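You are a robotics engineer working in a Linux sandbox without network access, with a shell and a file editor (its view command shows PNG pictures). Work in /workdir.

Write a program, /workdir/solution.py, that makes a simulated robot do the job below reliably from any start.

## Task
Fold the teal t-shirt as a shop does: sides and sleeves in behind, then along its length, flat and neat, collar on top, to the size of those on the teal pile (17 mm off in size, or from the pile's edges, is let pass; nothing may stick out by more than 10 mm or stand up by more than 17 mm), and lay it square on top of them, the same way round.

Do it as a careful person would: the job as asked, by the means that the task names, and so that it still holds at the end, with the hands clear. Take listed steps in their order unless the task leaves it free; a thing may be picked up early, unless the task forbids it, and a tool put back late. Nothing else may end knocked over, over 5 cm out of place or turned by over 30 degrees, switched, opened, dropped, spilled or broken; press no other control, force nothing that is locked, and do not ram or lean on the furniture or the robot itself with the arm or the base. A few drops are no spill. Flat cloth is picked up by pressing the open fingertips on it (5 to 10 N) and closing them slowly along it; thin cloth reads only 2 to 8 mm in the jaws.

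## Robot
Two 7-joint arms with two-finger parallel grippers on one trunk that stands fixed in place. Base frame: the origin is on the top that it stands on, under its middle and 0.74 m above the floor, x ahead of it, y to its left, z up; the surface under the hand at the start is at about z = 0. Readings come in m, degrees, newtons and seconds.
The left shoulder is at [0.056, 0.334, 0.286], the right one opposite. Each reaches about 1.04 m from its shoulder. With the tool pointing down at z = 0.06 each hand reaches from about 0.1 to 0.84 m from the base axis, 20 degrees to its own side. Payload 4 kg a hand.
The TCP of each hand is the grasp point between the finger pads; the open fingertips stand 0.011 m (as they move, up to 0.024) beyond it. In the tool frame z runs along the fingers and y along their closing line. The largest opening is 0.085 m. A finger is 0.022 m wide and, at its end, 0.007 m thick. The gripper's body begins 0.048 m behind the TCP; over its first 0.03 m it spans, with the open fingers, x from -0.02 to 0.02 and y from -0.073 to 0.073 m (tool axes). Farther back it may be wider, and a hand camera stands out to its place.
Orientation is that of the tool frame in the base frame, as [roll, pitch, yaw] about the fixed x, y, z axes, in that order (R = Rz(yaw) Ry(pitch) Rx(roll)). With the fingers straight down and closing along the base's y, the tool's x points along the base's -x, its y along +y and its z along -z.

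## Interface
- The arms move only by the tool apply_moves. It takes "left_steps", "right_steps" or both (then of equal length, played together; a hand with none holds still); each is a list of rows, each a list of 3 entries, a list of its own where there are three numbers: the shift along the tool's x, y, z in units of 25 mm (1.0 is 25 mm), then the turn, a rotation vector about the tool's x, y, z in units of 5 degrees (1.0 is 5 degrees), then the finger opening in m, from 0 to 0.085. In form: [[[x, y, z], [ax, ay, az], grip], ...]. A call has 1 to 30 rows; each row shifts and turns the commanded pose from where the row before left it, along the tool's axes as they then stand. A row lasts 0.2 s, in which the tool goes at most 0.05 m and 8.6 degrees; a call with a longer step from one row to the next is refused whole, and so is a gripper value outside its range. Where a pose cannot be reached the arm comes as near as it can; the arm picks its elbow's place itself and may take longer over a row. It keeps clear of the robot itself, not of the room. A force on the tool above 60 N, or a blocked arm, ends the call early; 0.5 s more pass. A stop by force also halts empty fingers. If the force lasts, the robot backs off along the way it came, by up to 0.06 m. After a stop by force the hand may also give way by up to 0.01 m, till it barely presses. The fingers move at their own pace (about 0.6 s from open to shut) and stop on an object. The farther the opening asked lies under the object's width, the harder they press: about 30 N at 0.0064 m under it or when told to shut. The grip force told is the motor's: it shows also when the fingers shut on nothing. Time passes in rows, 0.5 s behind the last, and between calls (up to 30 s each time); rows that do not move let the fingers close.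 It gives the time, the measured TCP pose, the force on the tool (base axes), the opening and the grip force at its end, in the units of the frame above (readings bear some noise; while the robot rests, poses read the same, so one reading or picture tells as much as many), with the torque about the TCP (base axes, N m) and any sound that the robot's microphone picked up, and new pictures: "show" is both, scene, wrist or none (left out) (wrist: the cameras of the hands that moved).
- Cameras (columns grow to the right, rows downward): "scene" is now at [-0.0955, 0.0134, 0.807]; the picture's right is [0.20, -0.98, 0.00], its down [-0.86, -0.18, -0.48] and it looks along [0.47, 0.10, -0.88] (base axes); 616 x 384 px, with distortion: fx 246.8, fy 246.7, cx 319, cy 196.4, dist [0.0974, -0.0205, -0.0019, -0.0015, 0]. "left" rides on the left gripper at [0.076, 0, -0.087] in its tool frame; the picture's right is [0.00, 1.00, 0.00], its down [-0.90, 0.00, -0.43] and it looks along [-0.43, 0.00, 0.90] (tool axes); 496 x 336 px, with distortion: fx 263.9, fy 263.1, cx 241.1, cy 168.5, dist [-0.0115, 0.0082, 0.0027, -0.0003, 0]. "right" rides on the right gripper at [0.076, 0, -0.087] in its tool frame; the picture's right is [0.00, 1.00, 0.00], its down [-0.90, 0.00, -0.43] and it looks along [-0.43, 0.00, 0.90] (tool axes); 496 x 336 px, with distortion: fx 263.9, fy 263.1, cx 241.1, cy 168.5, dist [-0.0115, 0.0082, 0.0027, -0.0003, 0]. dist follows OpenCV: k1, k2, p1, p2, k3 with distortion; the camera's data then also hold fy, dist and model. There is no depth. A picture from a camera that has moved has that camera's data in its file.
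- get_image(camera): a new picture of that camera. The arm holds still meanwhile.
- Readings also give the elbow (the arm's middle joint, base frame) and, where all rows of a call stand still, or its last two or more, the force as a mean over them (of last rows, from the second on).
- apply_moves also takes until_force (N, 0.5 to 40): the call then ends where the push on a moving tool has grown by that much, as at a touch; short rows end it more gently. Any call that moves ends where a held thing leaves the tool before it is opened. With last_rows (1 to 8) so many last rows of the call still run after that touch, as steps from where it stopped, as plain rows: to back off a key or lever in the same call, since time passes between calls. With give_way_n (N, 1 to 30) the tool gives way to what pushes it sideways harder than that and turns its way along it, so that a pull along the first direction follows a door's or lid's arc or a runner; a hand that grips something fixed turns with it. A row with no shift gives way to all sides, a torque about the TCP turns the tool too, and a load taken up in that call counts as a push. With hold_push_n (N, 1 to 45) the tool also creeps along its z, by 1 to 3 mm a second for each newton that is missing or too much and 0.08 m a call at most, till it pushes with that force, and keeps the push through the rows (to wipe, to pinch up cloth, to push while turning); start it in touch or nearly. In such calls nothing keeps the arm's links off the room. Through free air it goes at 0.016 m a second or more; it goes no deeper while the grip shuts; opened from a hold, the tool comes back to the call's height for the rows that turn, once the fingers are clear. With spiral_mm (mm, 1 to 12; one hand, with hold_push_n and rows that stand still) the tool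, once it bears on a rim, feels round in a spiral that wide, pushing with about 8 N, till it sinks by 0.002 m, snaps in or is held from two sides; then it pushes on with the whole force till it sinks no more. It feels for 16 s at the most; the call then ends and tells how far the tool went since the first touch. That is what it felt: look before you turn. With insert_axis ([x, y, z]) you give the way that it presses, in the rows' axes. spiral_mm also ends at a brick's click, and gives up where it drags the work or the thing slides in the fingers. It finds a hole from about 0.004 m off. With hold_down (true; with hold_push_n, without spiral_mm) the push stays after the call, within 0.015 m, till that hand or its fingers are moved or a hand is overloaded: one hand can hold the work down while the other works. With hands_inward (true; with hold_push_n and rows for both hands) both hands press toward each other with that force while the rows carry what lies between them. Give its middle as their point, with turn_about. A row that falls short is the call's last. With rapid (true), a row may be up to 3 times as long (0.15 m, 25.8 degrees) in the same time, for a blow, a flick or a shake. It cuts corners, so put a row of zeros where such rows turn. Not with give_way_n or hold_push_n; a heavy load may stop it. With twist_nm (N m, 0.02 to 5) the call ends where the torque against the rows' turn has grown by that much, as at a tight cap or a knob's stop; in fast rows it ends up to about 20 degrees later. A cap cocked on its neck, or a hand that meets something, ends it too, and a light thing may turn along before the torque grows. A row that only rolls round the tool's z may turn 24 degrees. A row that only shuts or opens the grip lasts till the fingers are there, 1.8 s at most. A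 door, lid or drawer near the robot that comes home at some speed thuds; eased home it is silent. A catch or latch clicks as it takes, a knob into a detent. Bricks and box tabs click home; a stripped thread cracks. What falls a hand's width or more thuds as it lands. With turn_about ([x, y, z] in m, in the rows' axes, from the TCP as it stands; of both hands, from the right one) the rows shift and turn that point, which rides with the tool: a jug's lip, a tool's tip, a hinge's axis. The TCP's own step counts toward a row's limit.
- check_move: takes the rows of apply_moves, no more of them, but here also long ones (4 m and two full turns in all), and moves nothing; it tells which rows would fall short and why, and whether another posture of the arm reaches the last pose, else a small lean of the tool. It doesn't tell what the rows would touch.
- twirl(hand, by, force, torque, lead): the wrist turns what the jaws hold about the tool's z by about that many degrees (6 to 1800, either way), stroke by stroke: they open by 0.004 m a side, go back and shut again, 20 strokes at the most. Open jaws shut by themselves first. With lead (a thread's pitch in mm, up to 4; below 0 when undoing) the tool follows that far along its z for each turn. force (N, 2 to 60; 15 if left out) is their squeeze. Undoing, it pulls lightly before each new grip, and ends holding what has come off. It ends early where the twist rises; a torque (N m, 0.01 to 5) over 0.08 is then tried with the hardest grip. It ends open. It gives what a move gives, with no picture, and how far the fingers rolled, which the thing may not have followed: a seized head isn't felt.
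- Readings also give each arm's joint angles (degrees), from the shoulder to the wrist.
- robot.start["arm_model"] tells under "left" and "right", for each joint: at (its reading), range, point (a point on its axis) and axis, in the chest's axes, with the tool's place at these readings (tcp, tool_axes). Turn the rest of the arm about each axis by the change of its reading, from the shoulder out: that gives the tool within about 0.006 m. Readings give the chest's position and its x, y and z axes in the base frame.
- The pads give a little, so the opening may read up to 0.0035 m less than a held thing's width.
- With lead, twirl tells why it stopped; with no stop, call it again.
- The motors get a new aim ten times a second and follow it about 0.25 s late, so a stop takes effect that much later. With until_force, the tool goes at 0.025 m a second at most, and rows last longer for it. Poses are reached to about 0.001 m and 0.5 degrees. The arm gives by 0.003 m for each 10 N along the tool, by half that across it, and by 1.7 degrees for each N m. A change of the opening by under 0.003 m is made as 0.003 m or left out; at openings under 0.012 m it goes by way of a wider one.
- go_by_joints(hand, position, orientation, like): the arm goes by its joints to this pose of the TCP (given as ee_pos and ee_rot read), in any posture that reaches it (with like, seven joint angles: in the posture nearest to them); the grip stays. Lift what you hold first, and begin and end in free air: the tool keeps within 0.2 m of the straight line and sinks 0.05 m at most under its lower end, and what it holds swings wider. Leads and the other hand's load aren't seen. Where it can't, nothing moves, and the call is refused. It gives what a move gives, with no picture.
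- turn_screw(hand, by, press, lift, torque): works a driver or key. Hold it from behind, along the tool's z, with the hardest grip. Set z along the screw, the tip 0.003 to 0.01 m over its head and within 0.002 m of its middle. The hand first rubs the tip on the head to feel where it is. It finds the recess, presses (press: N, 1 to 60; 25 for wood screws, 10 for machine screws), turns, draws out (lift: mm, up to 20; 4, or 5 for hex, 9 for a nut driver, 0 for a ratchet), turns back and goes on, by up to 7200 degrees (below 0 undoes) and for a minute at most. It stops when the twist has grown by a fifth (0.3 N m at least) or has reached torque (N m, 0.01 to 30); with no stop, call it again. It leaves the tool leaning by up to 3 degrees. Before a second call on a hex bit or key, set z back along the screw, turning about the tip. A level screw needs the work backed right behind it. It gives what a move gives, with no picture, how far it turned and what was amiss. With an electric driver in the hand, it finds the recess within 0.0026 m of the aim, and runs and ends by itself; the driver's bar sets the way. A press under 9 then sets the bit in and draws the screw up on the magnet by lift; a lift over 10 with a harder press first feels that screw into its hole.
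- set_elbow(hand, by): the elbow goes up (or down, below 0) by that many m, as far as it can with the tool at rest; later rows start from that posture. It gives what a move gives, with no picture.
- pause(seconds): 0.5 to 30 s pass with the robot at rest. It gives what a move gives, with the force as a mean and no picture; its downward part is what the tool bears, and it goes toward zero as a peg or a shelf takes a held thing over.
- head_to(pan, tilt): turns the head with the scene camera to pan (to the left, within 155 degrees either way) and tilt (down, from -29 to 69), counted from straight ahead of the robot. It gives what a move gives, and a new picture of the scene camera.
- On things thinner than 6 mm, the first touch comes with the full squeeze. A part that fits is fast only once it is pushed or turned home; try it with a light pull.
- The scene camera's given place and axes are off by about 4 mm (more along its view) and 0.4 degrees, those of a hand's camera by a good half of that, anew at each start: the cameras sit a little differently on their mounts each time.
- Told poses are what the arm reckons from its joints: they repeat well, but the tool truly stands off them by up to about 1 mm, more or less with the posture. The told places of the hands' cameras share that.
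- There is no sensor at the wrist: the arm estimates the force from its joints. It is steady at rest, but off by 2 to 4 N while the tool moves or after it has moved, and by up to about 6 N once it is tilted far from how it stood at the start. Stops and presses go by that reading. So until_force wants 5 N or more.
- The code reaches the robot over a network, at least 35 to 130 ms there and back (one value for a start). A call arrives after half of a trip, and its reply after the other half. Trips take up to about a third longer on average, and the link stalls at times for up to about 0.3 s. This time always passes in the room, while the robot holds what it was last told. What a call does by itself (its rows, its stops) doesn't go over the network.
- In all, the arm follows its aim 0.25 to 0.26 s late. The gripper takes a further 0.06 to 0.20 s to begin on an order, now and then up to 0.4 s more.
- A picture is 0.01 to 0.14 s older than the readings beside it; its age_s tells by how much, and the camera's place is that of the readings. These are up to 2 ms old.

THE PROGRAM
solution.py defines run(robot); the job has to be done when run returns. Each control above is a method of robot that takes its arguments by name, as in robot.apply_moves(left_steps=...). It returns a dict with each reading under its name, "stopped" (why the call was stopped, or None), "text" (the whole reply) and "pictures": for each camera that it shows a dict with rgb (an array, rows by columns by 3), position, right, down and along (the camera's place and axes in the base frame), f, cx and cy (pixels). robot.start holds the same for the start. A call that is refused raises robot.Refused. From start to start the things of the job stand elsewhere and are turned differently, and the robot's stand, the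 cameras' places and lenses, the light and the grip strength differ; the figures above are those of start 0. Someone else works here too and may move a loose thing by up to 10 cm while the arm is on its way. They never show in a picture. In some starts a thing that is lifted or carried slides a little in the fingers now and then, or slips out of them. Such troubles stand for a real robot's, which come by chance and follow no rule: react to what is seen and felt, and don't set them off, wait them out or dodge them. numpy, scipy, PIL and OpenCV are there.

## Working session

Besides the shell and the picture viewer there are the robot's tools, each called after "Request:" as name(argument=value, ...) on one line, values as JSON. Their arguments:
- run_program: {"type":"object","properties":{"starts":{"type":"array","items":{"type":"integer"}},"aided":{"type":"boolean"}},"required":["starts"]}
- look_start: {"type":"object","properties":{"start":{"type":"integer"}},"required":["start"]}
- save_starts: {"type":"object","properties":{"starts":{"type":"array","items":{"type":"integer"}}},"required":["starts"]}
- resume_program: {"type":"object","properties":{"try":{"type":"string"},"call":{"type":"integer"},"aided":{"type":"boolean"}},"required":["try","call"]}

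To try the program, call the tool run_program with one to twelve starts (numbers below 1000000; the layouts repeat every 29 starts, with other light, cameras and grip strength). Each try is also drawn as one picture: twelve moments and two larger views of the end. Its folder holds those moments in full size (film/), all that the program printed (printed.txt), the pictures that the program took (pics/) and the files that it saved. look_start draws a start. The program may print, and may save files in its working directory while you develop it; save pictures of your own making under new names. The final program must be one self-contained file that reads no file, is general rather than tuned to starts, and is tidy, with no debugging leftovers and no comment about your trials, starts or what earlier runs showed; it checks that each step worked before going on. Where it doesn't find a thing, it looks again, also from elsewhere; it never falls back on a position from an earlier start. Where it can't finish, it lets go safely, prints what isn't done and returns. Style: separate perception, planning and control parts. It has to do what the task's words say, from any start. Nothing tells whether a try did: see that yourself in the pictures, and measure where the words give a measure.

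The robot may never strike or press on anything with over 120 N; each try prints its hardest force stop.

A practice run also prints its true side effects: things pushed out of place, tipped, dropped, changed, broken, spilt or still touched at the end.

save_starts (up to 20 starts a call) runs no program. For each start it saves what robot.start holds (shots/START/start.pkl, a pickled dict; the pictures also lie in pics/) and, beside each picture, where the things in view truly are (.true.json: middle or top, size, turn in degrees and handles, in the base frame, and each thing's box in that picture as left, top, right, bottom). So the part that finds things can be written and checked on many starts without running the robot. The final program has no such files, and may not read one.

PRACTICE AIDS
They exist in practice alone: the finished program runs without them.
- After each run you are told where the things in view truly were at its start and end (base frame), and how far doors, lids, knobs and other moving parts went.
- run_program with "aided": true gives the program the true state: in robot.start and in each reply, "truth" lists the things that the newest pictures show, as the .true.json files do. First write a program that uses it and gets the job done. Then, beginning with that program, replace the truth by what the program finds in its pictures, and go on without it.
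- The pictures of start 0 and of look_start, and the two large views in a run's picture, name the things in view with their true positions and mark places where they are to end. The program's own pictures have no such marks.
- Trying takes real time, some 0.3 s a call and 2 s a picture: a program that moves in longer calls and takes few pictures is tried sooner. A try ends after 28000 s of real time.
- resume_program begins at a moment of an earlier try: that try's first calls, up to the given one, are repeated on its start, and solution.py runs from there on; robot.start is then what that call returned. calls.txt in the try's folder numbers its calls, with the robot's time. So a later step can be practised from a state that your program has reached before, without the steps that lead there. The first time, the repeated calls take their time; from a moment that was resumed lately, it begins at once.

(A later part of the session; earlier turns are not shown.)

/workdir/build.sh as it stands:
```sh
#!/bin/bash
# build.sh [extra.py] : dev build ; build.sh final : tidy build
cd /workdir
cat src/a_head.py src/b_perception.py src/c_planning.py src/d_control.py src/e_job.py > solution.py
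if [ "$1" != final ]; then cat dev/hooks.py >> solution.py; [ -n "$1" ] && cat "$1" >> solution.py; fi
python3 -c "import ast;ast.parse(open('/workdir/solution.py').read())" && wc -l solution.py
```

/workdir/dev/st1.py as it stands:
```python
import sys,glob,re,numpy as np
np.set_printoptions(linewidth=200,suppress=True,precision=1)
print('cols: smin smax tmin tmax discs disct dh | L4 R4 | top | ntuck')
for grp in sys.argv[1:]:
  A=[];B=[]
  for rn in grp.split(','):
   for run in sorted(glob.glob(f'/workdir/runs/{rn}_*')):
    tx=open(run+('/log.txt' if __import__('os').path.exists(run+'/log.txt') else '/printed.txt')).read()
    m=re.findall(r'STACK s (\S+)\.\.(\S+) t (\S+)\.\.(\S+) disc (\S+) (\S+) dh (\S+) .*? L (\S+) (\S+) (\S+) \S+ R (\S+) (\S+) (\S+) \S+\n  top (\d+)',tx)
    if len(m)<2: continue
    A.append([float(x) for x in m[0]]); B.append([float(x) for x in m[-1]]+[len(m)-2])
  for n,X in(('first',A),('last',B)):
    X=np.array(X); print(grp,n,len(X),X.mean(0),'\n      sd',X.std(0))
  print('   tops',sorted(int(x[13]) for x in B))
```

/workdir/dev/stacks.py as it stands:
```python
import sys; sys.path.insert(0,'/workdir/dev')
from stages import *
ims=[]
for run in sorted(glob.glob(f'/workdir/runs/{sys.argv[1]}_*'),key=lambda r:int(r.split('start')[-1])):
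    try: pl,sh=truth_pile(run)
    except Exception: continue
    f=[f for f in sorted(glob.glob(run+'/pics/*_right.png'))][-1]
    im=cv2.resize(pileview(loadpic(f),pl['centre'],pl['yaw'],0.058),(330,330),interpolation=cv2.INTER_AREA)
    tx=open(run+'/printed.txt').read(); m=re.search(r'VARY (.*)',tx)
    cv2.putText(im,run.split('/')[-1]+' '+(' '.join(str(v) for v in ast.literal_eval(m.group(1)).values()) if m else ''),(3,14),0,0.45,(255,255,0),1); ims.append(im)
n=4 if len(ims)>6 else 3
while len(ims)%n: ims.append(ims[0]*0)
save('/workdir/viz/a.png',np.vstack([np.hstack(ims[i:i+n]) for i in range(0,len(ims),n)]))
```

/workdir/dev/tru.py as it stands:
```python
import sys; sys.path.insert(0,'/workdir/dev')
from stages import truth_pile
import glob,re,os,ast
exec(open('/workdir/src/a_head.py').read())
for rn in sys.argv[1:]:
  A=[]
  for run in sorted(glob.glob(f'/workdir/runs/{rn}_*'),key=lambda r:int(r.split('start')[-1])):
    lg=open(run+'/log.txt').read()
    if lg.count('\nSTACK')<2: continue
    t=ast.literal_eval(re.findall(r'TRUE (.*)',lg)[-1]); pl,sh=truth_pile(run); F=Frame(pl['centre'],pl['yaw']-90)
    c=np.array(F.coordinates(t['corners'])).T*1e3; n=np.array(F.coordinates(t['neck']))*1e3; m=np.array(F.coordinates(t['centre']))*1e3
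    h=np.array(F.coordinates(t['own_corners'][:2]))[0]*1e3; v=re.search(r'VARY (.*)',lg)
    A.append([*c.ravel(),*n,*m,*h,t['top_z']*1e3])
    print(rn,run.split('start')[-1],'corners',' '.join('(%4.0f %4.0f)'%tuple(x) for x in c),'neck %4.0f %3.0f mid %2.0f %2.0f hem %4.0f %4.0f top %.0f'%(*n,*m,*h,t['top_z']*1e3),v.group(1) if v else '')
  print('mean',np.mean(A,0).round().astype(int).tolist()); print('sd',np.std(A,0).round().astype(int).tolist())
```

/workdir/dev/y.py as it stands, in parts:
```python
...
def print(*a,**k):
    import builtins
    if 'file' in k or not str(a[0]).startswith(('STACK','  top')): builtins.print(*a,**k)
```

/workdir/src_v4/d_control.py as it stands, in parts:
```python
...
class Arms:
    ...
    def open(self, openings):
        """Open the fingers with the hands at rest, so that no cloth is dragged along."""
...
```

Request:
run_program(starts=[87,88,89,90,91,92,94,95,96,109,113,115], aided=true)

```text
start 87: the program ran to its end; ended at 256 s after 115 calls; force stops 0; side effects: none; picture: runs/049_start87/film.png
truly, at the start (base frame, m): teal t-shirt middle [0.376, 0.048, 0.002], its own corners (two of the hem, then the upper outer ends) [[0.608, -0.117, 0.002], [0.607, 0.216, 0.002], [0.26, 0.299, 0.003], [0.262, -0.205, 0.003]], the middle of its top edge [0.173, 0.047, 0.002], 100% lying open; dye lot cards box middle [0.615, 0.435, 0.03], turned -90.0 degrees; folded teal t-shirt middle [0.528, -0.328, 0.031], turned 85.0 degrees; folded teal t-shirt middle [0.518, -0.327, 0.01], turned 83.0 degrees; purple shade leaf middle [0.436, 0.545, 0.016], turned -91.0 degrees; orange shade leaf middle [0.362, 0.545, 0.016], turned -89.0 degrees; leaf rest middle [0.325, 0.545, 0.007], turned -90.0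 degrees; blue shade leaf middle [0.288, 0.545, 0.016], turned -93.0 degrees
truly, at the end (base frame, m): teal t-shirt middle [0.528, -0.328, 0.052], its own corners (two of the hem, then the upper outer ends) [[0.417, -0.392, 0.039], [0.439, -0.275, 0.047], [0.467, -0.352, 0.055], [0.496, -0.259, 0.057]], the middle of its top edge [0.413, -0.331, 0.042], 28% lying open; folded teal t-shirt middle [0.529, -0.328, 0.031], turned 85.0 degrees; dye lot cards box middle [0.615, 0.435, 0.03], turned -90.0 degrees; purple shade leaf middle [0.436, 0.545, 0.016], turned -91.0 degrees; folded teal t-shirt middle [0.518, -0.327, 0.01], turned 83.0 degrees; orange shade leaf middle [0.362, 0.545, 0.016], turned -89.0 degrees; leaf rest middle [0.325, 0.545, 0.007], turned -90.0 degrees; blue shade leaf middle [0.288, 0.545, 0.016], turned -93.0 degrees; yellow shade leaf middle [0.214, 0.545, 0.016], turned -88.0 degrees
The shirt lies folded on the pile.

start 88: the program ran to its end; ended at 269 s after 127 calls; force stops 0; side effects: none; picture: runs/049_start88/film.png
truly, at the start (base frame, m): teal t-shirt middle [0.399, 0.039, 0.002], its own corners (two of the hem, then the upper outer ends) [[0.636, -0.12, 0.002], [0.625, 0.212, 0.002], [0.276, 0.287, 0.003], [0.292, -0.217, 0.003]], the middle of its top edge [0.196, 0.032, 0.002], 100% lying open; dye lot cards box middle [0.565, 0.435, 0.03], turned -90.0 degrees; folded teal t-shirt middle [0.38, -0.352, 0.031], turned 91.0 degrees; folded teal t-shirt middle [0.37, -0.356, 0.01], turned 88.0 degrees; purple shade leaf middle [0.386, 0.545, 0.016], turned -91.0 degrees; orange shade leaf middle [0.312, 0.545, 0.016], turned -89.0 degrees
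truly, at the end (base frame, m): teal t-shirt middle [0.382, -0.349, 0.053], its own corners (two of the hem, then the upper outer ends) [[0.288, -0.397, 0.048], [0.278, -0.289, 0.048], [0.347, -0.356, 0.059], [0.322, -0.323, 0.052]], the middle of its top edge [0.271, -0.35, 0.043], 28% lying open; dye lot cards box middle [0.565, 0.435, 0.03], turned -90.0 degrees; folded teal t-shirt middle [0.38, -0.352, 0.031], turned 91.0 degrees; folded teal t-shirt middle [0.37, -0.356, 0.01], turned 88.0 degrees; purple shade leaf middle [0.386, 0.545, 0.016], turned -91.0 degrees; orange shade leaf middle [0.312, 0.545, 0.016], turned -89.0 degrees; leaf rest middle [0.275, 0.545, 0.007], turned -90.0 degrees; blue shade leaf middle [0.238, 0.545, 0.016], turned -93.0 degrees; yellow shade leaf middle [0.164, 0.545, 0.016], turned -88.0 degrees
The shirt lies folded on the pile.

start 89: the program ran to its end; ended at 289 s after 129 calls; force stops 0; side effects: none; picture: runs/049_start89/film.png
truly, at the start (base frame, m): teal t-shirt middle [0.395, -0.007, 0.002], its own corners (two of the hem, then the upper outer ends) [[0.64, -0.152, 0.002], [0.611, 0.18, 0.002], [0.258, 0.235, 0.003], [0.304, -0.268, 0.003]], the middle of its top edge [0.193, -0.025, 0.002], 100% lying open; folded teal t-shirt middle [0.501, -0.336, 0.031], turned 91.0 degrees; folded teal t-shirt middle [0.491, -0.34, 0.01], turned 88.0 degrees; dye lot cards box middle [0.565, 0.385, 0.03], turned -90.0 degrees; purple shade leaf middle [0.386, 0.495, 0.016], turned -91.0 degrees; orange shade leaf middle [0.312, 0.495, 0.016], turned -89.0 degrees
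truly, at the end (base frame, m): teal t-shirt middle [0.504, -0.338, 0.052], its own corners (two of the hem, then the upper outer ends) [[0.411, -0.399, 0.046], [0.409, -0.298, 0.046], [0.457, -0.361, 0.049], [0.452, -0.305, 0.058]], the middle of its top edge [0.392, -0.341, 0.043], 30% lying open; dye lot cards box middle [0.565, 0.385, 0.03], turned -90.0 degrees; purple shade leaf middle [0.386, 0.495, 0.016], turned -91.0 degrees; folded teal t-shirt middle [0.502, -0.336, 0.031], turned 91.0 degrees; orange shade leaf middle [0.312, 0.495, 0.016], turned -89.0 degrees; folded teal t-shirt middle [0.491, -0.34, 0.01], turned 88.0 degrees; leaf rest middle [0.275, 0.495, 0.007], turned -90.0 degrees; blue shade leaf middle [0.238, 0.495, 0.016], turned -93.0 degrees; yellow shade leaf middle [0.164, 0.495, 0.016], turned -88.0 degrees
The shirt lies folded on the pile.

start 90: the program ran to its end; ended at 251 s after 109 calls; force stops 0; side effects: none; picture: runs/049_start90/film.png
truly, at the start (base frame, m): teal t-shirt middle [0.398, -0.01, 0.002], its own corners (two of the hem, then the upper outer ends) [[0.619, -0.19, 0.002], [0.639, 0.143, 0.002], [0.298, 0.249, 0.003], [0.268, -0.255, 0.003]], the middle of its top edge [0.195, 0.002, 0.002], 100% lying open; folded teal t-shirt middle [0.511, -0.411, 0.031], turned 90.0 degrees; folded teal t-shirt middle [0.501, -0.413, 0.01], turned 87.0 degrees; dye lot cards box middle [0.565, 0.385, 0.03], turned -90.0 degrees
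truly, at the end (base frame, m): teal t-shirt middle [0.518, -0.408, 0.053], its own corners (two of the hem, then the upper outer ends) [[0.422, -0.444, 0.051], [0.437, -0.374, 0.05], [0.483, -0.386, 0.056], [0.465, -0.368, 0.06]], the middle of its top edge [0.404, -0.411, 0.043], 28% lying open; dye lot cards box middle [0.565, 0.385, 0.03], turned -90.0 degrees; purple shade leaf middle [0.386, 0.495, 0.016], turned -91.0 degrees; folded teal t-shirt middle [0.512, -0.411, 0.031], turned 90.0 degrees; orange shade leaf middle [0.312, 0.495, 0.016], turned -89.0 degrees; folded teal t-shirt middle [0.501, -0.413, 0.01], turned 87.0 degrees; leaf rest middle [0.275, 0.495, 0.007], turned -90.0 degrees; blue shade leaf middle [0.238, 0.495, 0.016], turned -93.0 degrees; yellow shade leaf middle [0.164, 0.495, 0.016], turned -88.0 degrees
The shirt lies folded on the pile.

start 91: the program ran to its end; ended at 317 s after 139 calls; force stops 0; side effects: none; picture: runs/049_start91/film.png
truly, at the start (base frame, m): teal t-shirt middle [0.405, 0.04, 0.002], its own corners (two of the hem, then the upper outer ends) [[0.646, -0.113, 0.002], [0.626, 0.219, 0.002], [0.276, 0.285, 0.003], [0.305, -0.219, 0.003]], the middle of its top edge [0.202, 0.028, 0.002], 100% lying open; dye lot cards box middle [0.615, 0.435, 0.03], turned -90.0 degrees; folded teal t-shirt middle [0.517, -0.342, 0.031], turned 98.0 degrees; folded teal t-shirt middle [0.506, -0.353, 0.01], turned 96.0 degrees; purple shade leaf middle [0.436, 0.545, 0.016], turned -91.0 degrees; orange shade leaf middle [0.362, 0.545, 0.016], turned -89.0 degrees; leaf rest middle [0.325, 0.545, 0.007], turned -90.0 degrees; blue shade leaf middle [0.288, 0.545, 0.016], turned -93.0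 degrees; yellow shade leaf middle [0.214, 0.545, 0.016], turned -88.0 degrees
truly, at the end (base frame, m): teal t-shirt middle [0.516, -0.341, 0.052], its own corners (two of the hem, then the upper outer ends) [[0.425, -0.416, 0.048], [0.403, -0.313, 0.046], [0.475, -0.36, 0.049], [0.462, -0.324, 0.053]], the middle of its top edge [0.408, -0.36, 0.043], 29% lying open; folded teal t-shirt middle [0.517, -0.342, 0.031], turned 98.0 degrees; dye lot cards box middle [0.615, 0.435, 0.03], turned -90.0 degrees; purple shade leaf middle [0.436, 0.545, 0.016], turned -91.0 degrees; folded teal t-shirt middle [0.506, -0.353, 0.01], turned 96.0 degrees; orange shade leaf middle [0.362, 0.545, 0.016], turned -89.0 degrees; leaf rest middle [0.325, 0.545, 0.007], turned -90.0 degrees; blue shade leaf middle [0.288, 0.545, 0.016], turned -93.0 degrees; yellow shade leaf middle [0.214, 0.545, 0.016], turned -88.0 degrees
The shirt lies folded on the pile.

start 92: the program ran to its end; ended at 266 s after 125 calls; force stops 0; side effects: none; picture: runs/049_start92/film.png
truly, at the start (base frame, m): teal t-shirt middle [0.393, 0.007, 0.002], its own corners (two of the hem, then the upper outer ends) [[0.618, -0.168, 0.002], [0.631, 0.164, 0.002], [0.288, 0.264, 0.003], [0.268, -0.24, 0.003]], the middle of its top edge [0.19, 0.015, 0.002], 100% lying open; folded teal t-shirt middle [0.471, -0.38, 0.031], turned 69.0 degrees; folded teal t-shirt middle [0.462, -0.383, 0.01], turned 67.0 degrees; dye lot cards box middle [0.565, 0.385, 0.03], turned -90.0 degrees; purple shade leaf middle [0.386, 0.495, 0.016], turned -91.0 degrees
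truly, at the end (base frame, m): teal t-shirt middle [0.476, -0.386, 0.053], its own corners (two of the hem, then the upper outer ends) [[0.358, -0.392, 0.045], [0.431, -0.312, 0.055], [0.438, -0.375, 0.055], [0.438, -0.337, 0.062]], the middle of its top edge [0.371, -0.344, 0.043], 28% lying open; dye lot cards box middle [0.565, 0.385, 0.03], turned -90.0 degrees; purple shade leaf middle [0.386, 0.495, 0.016], turned -91.0 degrees; folded teal t-shirt middle [0.471, -0.38, 0.031], turned 69.0 degrees; orange shade leaf middle [0.312, 0.495, 0.016], turned -89.0 degrees; folded teal t-shirt middle [0.462, -0.383, 0.01], turned 67.0 degrees; leaf rest middle [0.275, 0.495, 0.007], turned -90.0 degrees; blue shade leaf middle [0.238, 0.495, 0.016], turned -93.0 degrees
The shirt lies folded on the pile.

start 94: the program ran to its end; ended at 266 s after 121 calls; force stops 0; side effects: none; picture: runs/049_start94/film.png
truly, at the start (base frame, m): teal t-shirt middle [0.342, 0.092, 0.002], its own corners (two of the hem, then the upper outer ends) [[0.589, -0.05, 0.002], [0.555, 0.282, 0.002], [0.202, 0.331, 0.003], [0.254, -0.17, 0.003]], the middle of its top edge [0.14, 0.071, 0.002], 100% lying open; dye lot cards box middle [0.515, 0.485, 0.03], turned -90.0 degrees; purple shade leaf middle [0.336, 0.595, 0.016], turned -91.0 degrees; leaflet middle [0.509, 0.83, 0.133], turned -90.0 degrees; orange shade leaf middle [0.262, 0.595, 0.016], turned -89.0 degrees; folded teal t-shirt middle [0.296, -0.301, 0.031], turned 95.0 degrees; leaf rest middle [0.225, 0.595, 0.007], turned -90.0 degrees; folded teal t-shirt middle [0.284, -0.309, 0.01], turned 93.0 degrees; blue shade leaf middle [0.188, 0.595, 0.016], turned -93.0 degrees
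truly, at the end (base frame, m): teal t-shirt middle [0.295, -0.303, 0.053], its own corners (two of the hem, then the upper outer ends) [[0.203, -0.392, 0.04], [0.194, -0.254, 0.043], [0.253, -0.328, 0.046], [0.238, -0.271, 0.061]], the middle of its top edge [0.181, -0.313, 0.043], 29% lying open; dye lot cards box middle [0.515, 0.485, 0.03], turned -90.0 degrees; folded teal t-shirt middle [0.296, -0.301, 0.031], turned 95.0 degrees; folded teal t-shirt middle [0.284, -0.309, 0.01], turned 93.0 degrees; purple shade leaf middle [0.336, 0.595, 0.016], turned -91.0 degrees; orange shade leaf middle [0.262, 0.595, 0.016], turned -89.0 degrees; leaf rest middle [0.225, 0.595, 0.007], turned -90.0 degrees; blue shade leaf middle [0.188, 0.595, 0.016], turned -93.0 degrees
The shirt lies folded on the pile.

start 95: the program ran to its end; ended at 273 s after 121 calls; force stops 0; side effects: none; picture: runs/049_start95/film.png
truly, at the start (base frame, m): teal t-shirt middle [0.422, 0.1, 0.002], its own corners (two of the hem, then the upper outer ends) [[0.65, -0.071, 0.002], [0.657, 0.262, 0.002], [0.313, 0.355, 0.003], [0.302, -0.15, 0.003]], the middle of its top edge [0.219, 0.104, 0.002], 100% lying open; folded teal t-shirt middle [0.501, -0.24, 0.031], turned 101.0 degrees; folded teal t-shirt middle [0.49, -0.252, 0.01], turned 98.0 degrees; dye lot cards box middle [0.565, 0.485, 0.03], turned -90.0 degrees; purple shade leaf middle [0.386, 0.595, 0.016], turned -91.0 degrees; leaf rest middle [0.275, 0.595, 0.007], turned -90.0 degrees; blue shade leaf middle [0.238, 0.595, 0.016], turned -93.0 degrees
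truly, at the end (base frame, m): teal t-shirt middle [0.506, -0.234, 0.054], its own corners (two of the hem, then the upper outer ends) [[0.432, -0.291, 0.06], [0.414, -0.209, 0.045], [0.48, -0.227, 0.064], [0.448, -0.213, 0.056]], the middle of its top edge [0.394, -0.25, 0.043], 28% lying open; folded teal t-shirt middle [0.501, -0.239, 0.031], turned 101.0 degrees; dye lot cards box middle [0.565, 0.485, 0.03], turned -90.0 degrees; folded teal t-shirt middle [0.49, -0.252, 0.01], turned 98.0 degrees; purple shade leaf middle [0.386, 0.595, 0.016], turned -91.0 degrees; orange shade leaf middle [0.312, 0.595, 0.016], turned -89.0 degrees; leaf rest middle [0.275, 0.595, 0.007], turned -90.0 degrees; blue shade leaf middle [0.238, 0.595, 0.016], turned -93.0 degrees; yellow shade leaf middle [0.164, 0.595, 0.016], turned -88.0 degrees
The shirt lies folded on the pile.

start 96: the program ran to its end; ended at 274 s after 119 calls; force stops 0; side effects: none; picture: runs/049_start96/film.png
truly, at the start (base frame, m): teal t-shirt middle [0.412, -0.117, 0.002], its own corners (two of the hem, then the upper outer ends) [[0.639, -0.289, 0.002], [0.648, 0.043, 0.002], [0.304, 0.138, 0.003], [0.291, -0.366, 0.003]], the middle of its top edge [0.209, -0.112, 0.002], 100% lying open; folded teal t-shirt middle [0.57, -0.489, 0.031], turned 94.0 degrees; folded teal t-shirt middle [0.558, -0.496, 0.01], turned 92.0 degrees; dye lot cards box middle [0.615, 0.285, 0.03], turned -90.0 degrees; purple shade leaf middle [0.436, 0.395, 0.016], turned -91.0 degrees
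truly, at the end (base frame, m): teal t-shirt middle [0.574, -0.49, 0.052], its own corners (two of the hem, then the upper outer ends) [[0.483, -0.525, 0.053], [0.489, -0.453, 0.046], [0.499, -0.508, 0.051], [0.525, -0.441, 0.062]], the middle of its top edge [0.461, -0.525, 0.048], 29% lying open; purple shade leaf middle [0.436, 0.395, 0.016], turned -91.0 degrees; orange shade leaf middle [0.362, 0.395, 0.016], turned -89.0 degrees; leaf rest middle [0.325, 0.395, 0.007], turned -90.0 degrees; blue shade leaf middle [0.288, 0.395, 0.016], turned -93.0 degrees; folded teal t-shirt middle [0.571, -0.489, 0.031], turned 94.0 degrees; dye lot cards box middle [0.615, 0.285, 0.03], turned -90.0 degrees; folded teal t-shirt middle [0.558, -0.496, 0.01], turned 92.0 degrees; yellow shade leaf middle [0.214, 0.395, 0.016], turned -88.0 degrees; back cover middle [0.41, 0.63, 0.036], turned -90.0 degrees; leaflet middle [0.609, 0.63, 0.133], turned -90.0 degrees; cover rest middle [0.41, 0.63, 0.007], turned -90.0 degrees; binding jig middle [0.305, 0.63, 0.032], turned -90.0 degrees
The shirt lies folded on the pile.

start 109: the program ran to its end; ended at 270 s after 125 calls; force stops 0; side effects: none; picture: runs/049_start109/film.png
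truly, at the start (base frame, m): teal t-shirt middle [0.373, -0.019, 0.002], its own corners (two of the hem, then the upper outer ends) [[0.601, -0.19, 0.002], [0.607, 0.143, 0.002], [0.263, 0.235, 0.003], [0.254, -0.269, 0.003]], the middle of its top edge [0.17, -0.015, 0.002], 100% lying open; folded teal t-shirt middle [0.485, -0.362, 0.031], turned 75.0 degrees; folded teal t-shirt middle [0.475, -0.362, 0.01], turned 73.0 degrees; dye lot cards box middle [0.565, 0.385, 0.03], turned -90.0 degrees; purple shade leaf middle [0.386, 0.495, 0.016], turned -91.0 degrees; orange shade leaf middle [0.312, 0.495, 0.016], turned -89.0 degrees; leaf rest middle [0.275, 0.495, 0.007], turned -90.0 degrees; blue shade leaf middle [0.238, 0.495, 0.016], turned -93.0 degrees
truly, at the end (base frame, m): teal t-shirt middle [0.49, -0.363, 0.053], its own corners (two of the hem, then the upper outer ends) [[0.382, -0.404, 0.043], [0.416, -0.267, 0.046], [0.451, -0.346, 0.059], [0.445, -0.316, 0.059]], the middle of its top edge [0.381, -0.338, 0.043], 28% lying open; dye lot cards box middle [0.565, 0.385, 0.03], turned -90.0 degrees; purple shade leaf middle [0.386, 0.495, 0.016], turned -91.0 degrees; folded teal t-shirt middle [0.485, -0.362, 0.031], turned 75.0 degrees; orange shade leaf middle [0.312, 0.495, 0.016], turned -89.0 degrees; folded teal t-shirt middle [0.475, -0.362, 0.01], turned 73.0 degrees; leaf rest middle [0.275, 0.495, 0.007], turned -90.0 degrees; blue shade leaf middle [0.238, 0.495, 0.016], turned -93.0 degrees; yellow shade leaf middle [0.164, 0.495, 0.016], turned -88.0 degrees
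The shirt lies folded on the pile.

start 113: the program ran to its end; ended at 275 s after 127 calls; force stops 0; side effects: none; picture: runs/049_start113/film.png
truly, at the start (base frame, m): teal t-shirt middle [0.329, -0.019, 0.002], its own corners (two of the hem, then the upper outer ends) [[0.568, -0.175, 0.002], [0.553, 0.157, 0.002], [0.203, 0.228, 0.003], [0.226, -0.277, 0.003]], the middle of its top edge [0.126, -0.029, 0.002], 100% lying open; folded teal t-shirt middle [0.504, -0.401, 0.031], turned 91.0 degrees; folded teal t-shirt middle [0.494, -0.405, 0.01], turned 89.0 degrees; dye lot cards box middle [0.565, 0.385, 0.03], turned -90.0 degrees; purple shade leaf middle [0.386, 0.495, 0.016], turned -91.0 degrees
truly, at the end (base frame, m): teal t-shirt middle [0.506, -0.396, 0.053], its own corners (two of the hem, then the upper outer ends) [[0.414, -0.423, 0.046], [0.428, -0.337, 0.044], [0.482, -0.374, 0.062], [0.448, -0.352, 0.052]], the middle of its top edge [0.385, -0.406, 0.038], 29% lying open; dye lot cards box middle [0.565, 0.385, 0.03], turned -90.0 degrees; purple shade leaf middle [0.386, 0.495, 0.016], turned -91.0 degrees; folded teal t-shirt middle [0.504, -0.401, 0.031], turned 92.0 degrees; orange shade leaf middle [0.312, 0.495, 0.016], turned -89.0 degrees; folded teal t-shirt middle [0.494, -0.405, 0.01], turned 89.0 degrees; leaf rest middle [0.275, 0.495, 0.007], turned -90.0 degrees; blue shade leaf middle [0.238, 0.495, 0.016], turned -93.0 degrees; yellow shade leaf middle [0.164, 0.495, 0.016], turned -88.0 degrees
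The shirt lies folded on the pile.

start 115: the program ran to its end; ended at 281 s after 127 calls; force stops 0; side effects: none; picture: runs/049_start115/film.png
truly, at the start (base frame, m): teal t-shirt middle [0.403, -0.05, 0.002], its own corners (two of the hem, then the upper outer ends) [[0.623, -0.231, 0.002], [0.645, 0.101, 0.002], [0.305, 0.21, 0.003], [0.272, -0.294, 0.003]], the middle of its top edge [0.2, -0.036, 0.002], 100% lying open; folded teal t-shirt middle [0.564, -0.399, 0.031], turned 85.0 degrees; folded teal t-shirt middle [0.554, -0.398, 0.01], turned 82.0 degrees
truly, at the end (base frame, m): teal t-shirt middle [0.565, -0.397, 0.052], its own corners (two of the hem, then the upper outer ends) [[0.446, -0.461, 0.049], [0.465, -0.348, 0.049], [0.51, -0.434, 0.047], [0.525, -0.344, 0.058]], the middle of its top edge [0.455, -0.38, 0.043], 28% lying open; purple shade leaf middle [0.436, 0.445, 0.016], turned -91.0 degrees; orange shade leaf middle [0.362, 0.445, 0.016], turned -89.0 degrees; leaf rest middle [0.325, 0.445, 0.007], turned -90.0 degrees; blue shade leaf middle [0.288, 0.445, 0.016], turned -93.0 degrees; folded teal t-shirt middle [0.565, -0.399, 0.031], turned 85.0 degrees; dye lot cards box middle [0.615, 0.335, 0.03], turned -90.0 degrees; folded teal t-shirt middle [0.554, -0.398, 0.01], turned 82.0 degrees; yellow shade leaf middle [0.214, 0.445, 0.016], turned -88.0 degrees; back cover middle [0.41, 0.68, 0.036], turned -90.0 degrees; leaflet middle [0.609, 0.68, 0.133], turned -90.0 degrees; cover rest middle [0.41, 0.68, 0.007], turned -90.0 degrees; binding jig middle [0.305, 0.68, 0.032], turned -90.0 degrees
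The shirt lies folded on the pile.
```

```bash
cd /workdir && python3 dev/hem2.py 049 | head -14; python3 dev/prof.py 049; python3 dev/st1.py 049; python3 dev/stacks.py 049
```

```text
049_start87   table  -31  24 apex t  -67  33 s  11   5 end  -73  45 sep 97 gaps 8 7 hemw 110 74
049_start88   table  -45  14 apex t  -56  40 s   8   5 end  -43  65 sep 95 gaps 7 7 hemw 82 93
049_start89   table  -72  21 apex t  -84  29 s   8   5 end  -61  40 sep 104 gaps 7 8 hemw 87 95
049_start90   table  -35  25 apex t  -48  39 s  19  23 end  -33  37 sep 93 gaps 8 7 hemw 90 89
049_start91   table  -45  15 apex t  -71  35 s  11   9 end  -60  45 sep 103 gaps 8 8 hemw 88 95
049_start92   table  -41  18 apex t  -55  46 s  12  11 end  -52  49 sep 97 gaps 8 8 hemw 91 95
049_start94   table  -46  17 apex t  -66  54 s  17   8 end  -83  56 sep 101 gaps 8 8 hemw 83 93
049_start95   table  -40  12 apex t  -46  36 s  19  17 end  -37  47 sep 92 gaps 7 8 hemw 86 95
049_start96   table  -30  17 apex t  -40  35 s   9   7 end  -30  42 sep 91 gaps 7 7 hemw 101 75
049_start109  table  -47  19 apex t  -65  63 s   7   4 end  -67  74 sep 100 gaps 8 8 hemw 89 99
049_start113  table  -38  19 apex t  -39  56 s  10  12 end  -20  65 sep 94 gaps 8 6 hemw 84 85
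049_start115  table  -37  10 apex t  -81  25 s   6  12 end  -72  42 sep 95 gaps 9 8 hemw 87 90
[-42.  17. -60.  41.  12.  10. -53.  50.  97. 407.  67.  -1.]
[11.  4. 14. 11.  4.  6. 19. 11.  4. 28. 56.  9.]
049_start87    L 101 101  97  94  91  87  86 R  94  96  94  91  88  89  89 far 110 113 110 near 116 112 yaw -1.5 off   1 top 71 
049_start88    L  98  99 100  98  98  97  94 R  96  98  97  93  89  87  85 far 111 113 111 near 118 111 yaw  1.5 off   3 top 75 
049_start89    L  92  93  93  93  91  89  88 R  95  97  98  97  95  94  91 far 112 115 112 near 109 106 yaw -0.1 off  -2 top 71 
049_start90    L  99 100 100  96  92  90  90 R  94  95  95  93  90  85  86 far 113 119 114 near 111 108 yaw -0.2 off   2 top 73 
049_start91    L 100 101  99  97  96  94  88 R 102 104 101  98  94  90  89 far 109 113 110 near 123 116 yaw  0.8 off  -0 top 75 
049_start92    L  93  94  92  89  86  82  82 R  99 102 101 100  98  93  94 far 113 119 112 near 114 116 yaw -0.8 off  -5 top 74 
049_start94    L  90  91  91  91  85  82  82 R 102 103 101  98  95  93  92 far 106 110 108 near 121 119 yaw  0.2 off  -5 top 73 
049_start95    L  95  97  98  97  96  94  91 R  88  91  92  90  88  88  89 far 113 116 114 near 106 106 yaw -0.3 off   3 top 78 
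049_start96    L  99 101 101  97  93  89  85 R  94  95  93  94  95  94  93 far 113 116 117 near 108 100 yaw -2.6 off   1 top 70 
049_start109   L  95  96  95  96  90  89  92 R 100 101 101  96  93  86  87 far 111 117 117 near 116 109 yaw  1.8 off  -1 top 74 
049_start113   L  97 100 101 103 101  94  90 R  88  89  88  87  84  85  86 far 114 117 114 near 115 112 yaw -0.6 off   6 top 75 
049_start115   L  95  97  98  96  92  88  86 R  93  91  91  92  88  85  84 far 107 110 107 near 123 120 yaw -0.1 off   2 top 75 
mean [96, 97, 97, 96, 92, 90, 88, 95, 97, 96, 94, 92, 89, 89, 111, 115, 112, 115, 111, 0, 0]
sd   [3.2, 3.4, 3.3, 3.4, 4.3, 4.5, 3.6, 4.5, 4.7, 4.2, 3.7, 3.9, 3.4, 3.2, 2.4, 2.9, 2.9, 5.4, 5.5, 1.2, 3.0]
cols: smin smax tmin tmax discs disct dh | L4 R4 | top | ntuck
049 first 12 [-119.3  111.5 -102.8  102.3   -0.7   -0.3   -0.6  100.4   96.4   88.6  101.7   96.7   88.8   82. ] 
      sd [3.1 1.2 5.1 3.9 3.7 7.5 2.  6.8 7.2 7.2 8.7 6.3 7.2 2.8]
049 last 12 [-119.3  113.3  -97.8   99.3    4.8    1.2   -0.8   95.9   95.9   90.4   98.3   96.4   91.2   73.7    1.6] 
      sd [2.8 2.1 2.9 1.8 4.3 7.6 1.7 7.4 6.6 6.8 5.9 7.2 6.9 2.1 0.8]
   tops [70, 71, 71, 73, 73, 74, 74, 75, 75, 75, 75, 78]
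```

```bash
cd /workdir && python3 - <<'E'
import glob,re,numpy as np,ast
np.set_printoptions(linewidth=200,suppress=True,precision=0)
A=[]
for r in sorted(glob.glob('runs/04[79]_*')):
    ls=[l for l in open(r+'/log.txt') if l.startswith('SHIRT')]
    if len(ls)!=3: print(r,len(ls)); continue
    row=[]
    for l in ls:
        m=re.search(r'hd (\S+) col (\S+) len (\S+) L (.*) R (.*) top (\S+) corners (.*)',l)
        row.append([float(m.group(1)),*map(float,m.group(4).split()[-7:]),*map(float,m.group(5).split()[-7:]),*ast.literal_eval(m.group(7))[:2]])
    if len({len(x) for x in row})==1 and len(row[0])==17: A.append(row)
A=np.array(A); A[:,:,0]-=A[:,:1,0]; print(len(A)); print(np.nanmean(A,0)); print(np.nanstd(A,0))
for a in A: print(a[1,[5,6,7,15,16]],a[2,[5,6,7,12,13,14,15,16]])
E
```

```text
19
[[   0.  140.   nan   nan  165.  165.  165.  161.  137.   nan   nan  165.  165.  165.  163. -167.  165.]
 [   1.   87.   86.   84.   83.   82.   83.   85.  142.   nan   nan  166.  167.  168.  160. -170.   22.]
 [  -1.   82.   85.   86.   88.   89.   91.   89.   90.   89.   85.   85.   87.   88.   90.  -33.   25.]]
[[ 0.  7. nan nan  1.  1.  1.  8.  8. nan nan  1.  1.  1.  5.  1.  2.]
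 [ 1.  4.  4.  3.  3.  3.  3.  3.  5. nan nan  2.  3.  3. 11.  4.  5.]
 [ 1.  4.  4.  4.  6.  6.  6.  6.  6.  5.  6.  7.  7.  7.  7. 12.  8.]]
[  77.   80.   83. -174.   16.] [ 84.  88.  84.  89.  91.  94. -35.  24.]
[  85.   84.   83. -162.   28.] [ 95.  94.  84.  89.  88.  85. -32.  37.]
[  84.   83.   84. -166.   25.] [ 89.  90.  86.  80.  82.  83. -23.  18.]
[  80.   83.   84. -171.   21.] [ 86.  87.  90.  91.  92.  97. -36.  24.]
[  83.   83.   89. -164.   27.] [ 91.  92.  85.  91.  90.  90. -34.  26.]
[  80.   83.   82. -174.   21.] [ 91.  93.  90.  85.  85.  87. -28.  28.]
[  80.   81.   85. -171.   22.] [ 87.  88.  87.  86.  89.  88. -31.  24.]
[  79.   83.   84. -173.   21.] [ 85.  89.  89.  94.  96.  99. -40.  25.]
[  85.   86.   84. -175.   22.] [ 88.  88.  84.  82.  84.  85. -27.  28.]
[  80.   82.   85. -171.   15.] [ 86.  86.  87.  88.  88.  90. -31.  14.]
[  89.   90.   92. -169.   31.] [105. 107. 110.  68.  72.  74. -12.  42.]
[  80.   84.   85. -177.   25.] [ 81.  83.  82.  90.  88.  93. -38.  20.]
[  84.   84.   90. -162.   29.] [ 89.  90.  87.  91.  92.  95. -67.  25.]
[  80.   83.   87. -173.   22.] [ 89.  95.  90.  86.  90.  89. -29.  30.]
[  81.   81.   89. -165.   25.] [ 88.  89.  88.  93.  91.  95. -37.  22.]
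[  80.   83.   84. -172.   21.] [ 86.  89.  91.  92.  93.  95. -36.  21.]
[  76.   76.   77. -167.   10.] [ 85.  88.  83.  92.  95.  93. -46.  16.]
[  80.   82.   85. -168.   19.] [ 83.  84.  86.  92.  92.  95. -40.  11.]
[  88.   88.   90. -173.   22.] [102. 103. 101.  68.  69.  75. -10.  36.]<stdin>:12: RuntimeWarning: Mean of empty slice
numpy/lib/_nanfunctions_impl.py:2015: RuntimeWarning: Degrees of freedom <= 0 for slice.
  var = nanvar(a, axis=axis, dtype=dtype, out=out, ddof=ddof,
```

View /workdir/viz/a.png

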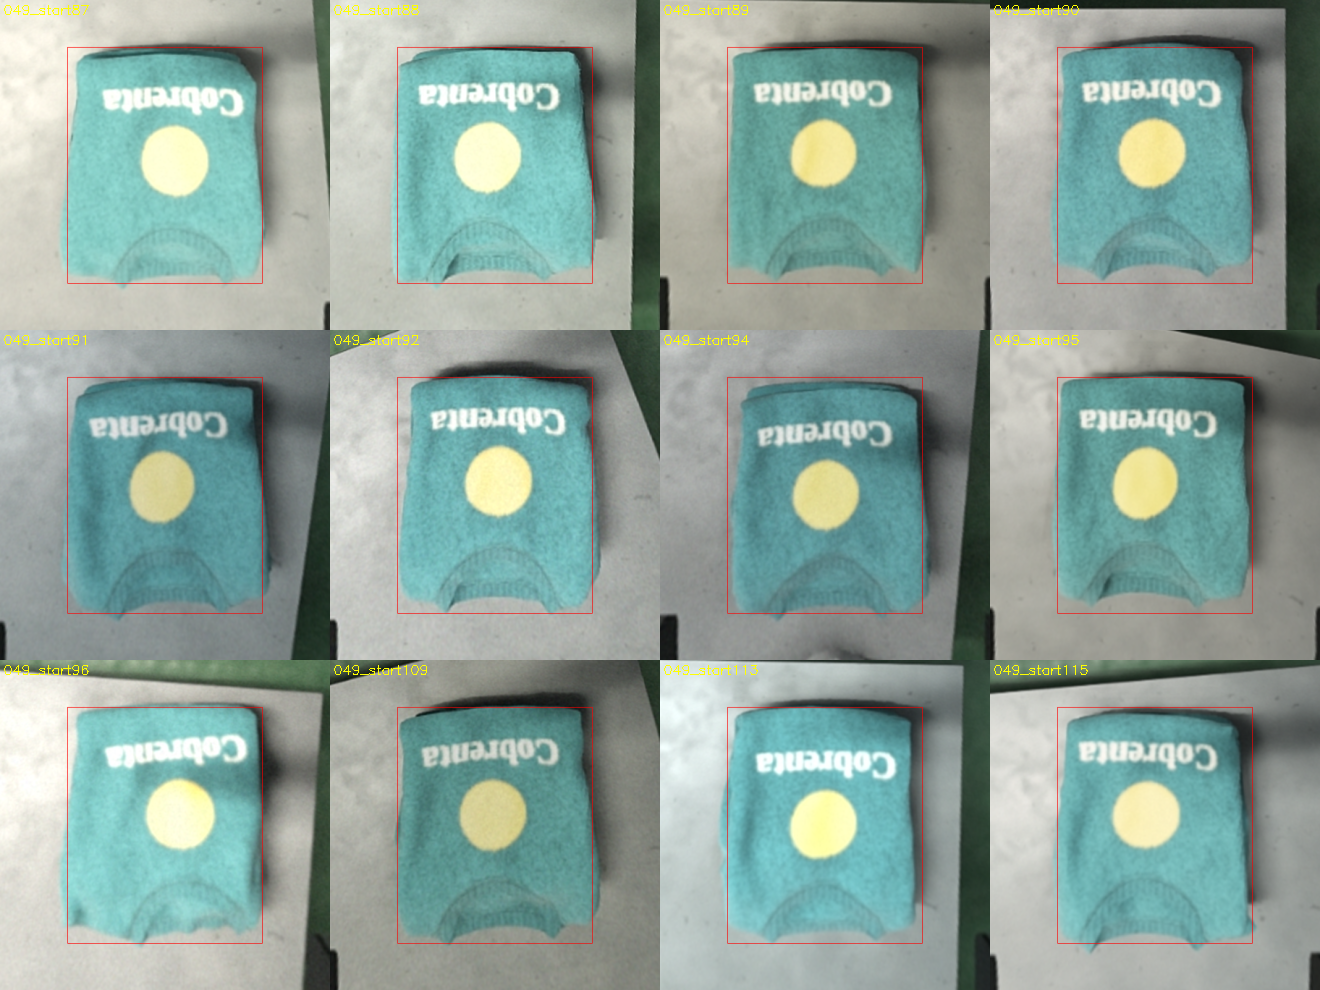

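```bash
cd /workdir && python3 dev/tru.py 049; for s in 87 96 115; do grep -h "SHIRT\|overhang" runs/049_start$s/log.txt | cut -c1-170; done
```

```text
049 87 corners ( 101   81) (-100   96) (-110  -90) (  99  -78) neck -114 -13 mid  0  0 hem -105  -93 top 71 
049 88 corners ( 108  -77) (  95   93) (-106   91) ( -98  -93) neck -109   4 mid  2  3 hem  -93 -101 top 75 
049 89 corners ( 103  -88) ( 102   91) (-101   95) ( -98  -92) neck -109  -3 mid  3 -2 hem  -91  -91 top 71 
049 90 corners ( 107  -78) ( 107   84) ( -98   99) ( -94  -97) neck -107   0 mid  7  3 hem  -89  -74 top 73 
049 91 corners ( 104  -83) (  97   87) ( -96   99) ( -92  -96) neck -110  -3 mid -1  1 hem -101 -109 top 75 
049 92 corners ( 109   77) ( -95   92) ( -98  -87) ( 106  -84) neck -106  -2 mid  7 -4 hem -101  -62 top 74 
049 94 corners (  97  -85) (  94   85) (-114   85) ( -97 -102) neck -116  -2 mid -1 -2 hem -101  -98 top 73 
049 95 corners ( 103  -86) ( 102   91) ( -97   95) (-100  -84) neck -107  11 mid  6  5 hem  -77  -79 top 78 
049 96 corners ( 105  -91) ( 105   82) (-102   94) (-104  -95) neck -111 -28 mid  4 -1 hem  -89  -78 top 70 
049 109 corners (  95   93) (-109   86) ( -86 -101) ( 108  -82) neck -107  -4 mid  5  0 hem  -89  -91 top 74 
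049 113 corners (  99  -85) ( 100   86) (-105   96) (-109  -93) neck -119  -3 mid  2  5 hem  -90  -75 top 75 
049 115 corners ( 103   83) (-102   87) ( -99  -98) (  96  -80) neck -110   9 mid  1  2 hem -112 -103 top 75 
mean [103, -28, 33, 88, -101, 32, -32, -90, -110, -3, 3, 1, -95, -88, 74]
sd [4, 79, 95, 4, 7, 89, 95, 7, 4, 10, 3, 3, 9, 14, 2]
SHIRT disc [294, 52] hd -0.0 col -137 len 448 L 134 nan nan nan 167 166 166 R 138 nan nan nan 166 166 165 top 0.009 corners [-168, 164, 246, -257]
SHIRT disc [291, 54] hd 0.7 col -133 len 445 L 98 97 94 91 89 90 92 R 137 nan nan 166 167 167 168 top 0.021 corners [-169, 31, -55, -255]
SHIRT disc [286, 49] hd -4.0 col -127 len 445 L 91 95 99 103 105 107 110 R 82 77 70 67 68 72 74 top 0.024 corners [-12, 42, -11, 78]
SHIRT disc [333, -110] hd -1.6 col -137 len 449 L 140 nan nan 166 166 166 166 R 152 nan nan 167 167 167 166 top 0.008 corners [-170, 161, 246, -257]
SHIRT disc [332, -106] hd -0.8 col -134 len 447 L 97 94 90 88 88 88 90 R 145 nan nan 168 169 169 169 top 0.022 corners [-173, 22, -59, -254]
SHIRT disc [327, -111] hd -6.1 col -125 len 445 L 91 94 97 101 102 103 101 R 78 77 72 68 68 69 75 top 0.024 corners [-10, 36, -24, 76]
SHIRT disc [321, -42] hd -3.9 col -136 len 446 L 133 nan nan 166 166 165 166 R 149 nan nan nan 165 165 165 top 0.008 corners [-168, 164, 249, -255]
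SHIRT disc [319, -33] hd -2.1 col -131 len 443 L 87 85 84 83 80 82 85 R 145 nan nan 166 167 168 168 top 0.023 corners [-171, 15, -67, -252]
SHIRT disc [315, -37] hd -4.2 col -129 len 443 L 79 81 83 85 86 86 87 R 86 89 84 87 88 88 90 top 0.025 corners [-31, 14, -77, 61]
```

```bash
cd /workdir && cp -r src src_v5 && ./build.sh final && cp solution.py dev/final_050.py && grep -n "HOOK\|_after\|truth" solution.py; sed -n '/^def plan_side_fold/,/^def overhang/p' solution.py; sed -n '/^SIDE_AT_SHOULDER/,/^Pose =/p' solution.py
```

```text
974 solution.py
def plan_side_fold(reach, point, frame, side, second, lag):
    """One hand's part in draping a side of the shirt underneath."""
    outward = side * frame.across
    grip = reach.leaned(point, pointing_down(frame.heading + 180), PINCH_OPENING,
                        axis=frame.across).rotation

    def at(out, up, opening=SHUT):
        return reach.leaned(point + (out - SIDE_GATHER) * outward + up * UP, grip, opening)

    swing = SECOND_SWING if second else FIRST_SWING
    inward, up = swing[-1]
    return Drape(hover=[at(SIDE_GATHER, HOVER, OPEN)],
                 touch=[at(SIDE_GATHER, HOVER / 2, PINCH_OPENING),
                        fingertips_at(point + 0.004 * UP, grip, PINCH_OPENING)],
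                 drift=-SIDE_GATHER * outward,
                 carry=[at(-a, b) for a, b in swing[:-1]],
                 lay=[at(-inward, up), at(-inward / 2 - lag, up / 2 + 0.006), at(0, 0.012),
                      at(SIDE_DRAG, 0.012)],
                 withdraw=[at(0.05, 0.018, 0.025), at(0.05, 0.18, 0.025)],
                 put_back=[at(SIDE_GATHER, 0.012)])


def overhang(shape, side, line):
SIDE_AT_SHOULDER, SIDE_AT_HEM = 0.05, 0.02    # pinches, m from the shirt's ends
SIDE_GATHER = 0.028                       # the pinch moves inward: the body stays put
SIDE_DRAG = 0.008                         # pulls the front taut at the end
HEM_LAG = 0.02                            # the short flap at the hem lands early, so taut
SPREAD, SHOULDER_SPREAD = 0.009, 0.012    # the folded sides open this far in the air
SIDE_ALLOWANCE = 0.005                    # cloth taken up by lying over the first side
# (inward, up) for the pinch: the sleeve hangs free, and a finished fold stays down.
FIRST_SWING = [(0.095, 0.095), (0.19, 0.19), (0.16, 0.16)]
SECOND_SWING = [(0.0675, 0.0925), (0.135, 0.185), (0.155, 0.16)]

MIDDLE_INSET = 0.043                      # pinches, m from the strip's edges
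MIDDLE_ALLOWANCE = 0.003                  # cloth taken up by the bend of the fold
HANDS_APART = 45                          # degrees between two hands side by side
LAY_SHORT = 0.037                         # the gathered ridge unrolls this far
LAY_PITCH = 20                            # degrees that the wrists lead the fingertips

PAT_PITCH, PAT_INSET = 0.028, 0.013
TUCK_PITCH = 0.0235
TUCK_DEPTH = 0.009                        # pushed cloth springs back this far

Pose = namedtuple("Pose", "position rotation opening")
```

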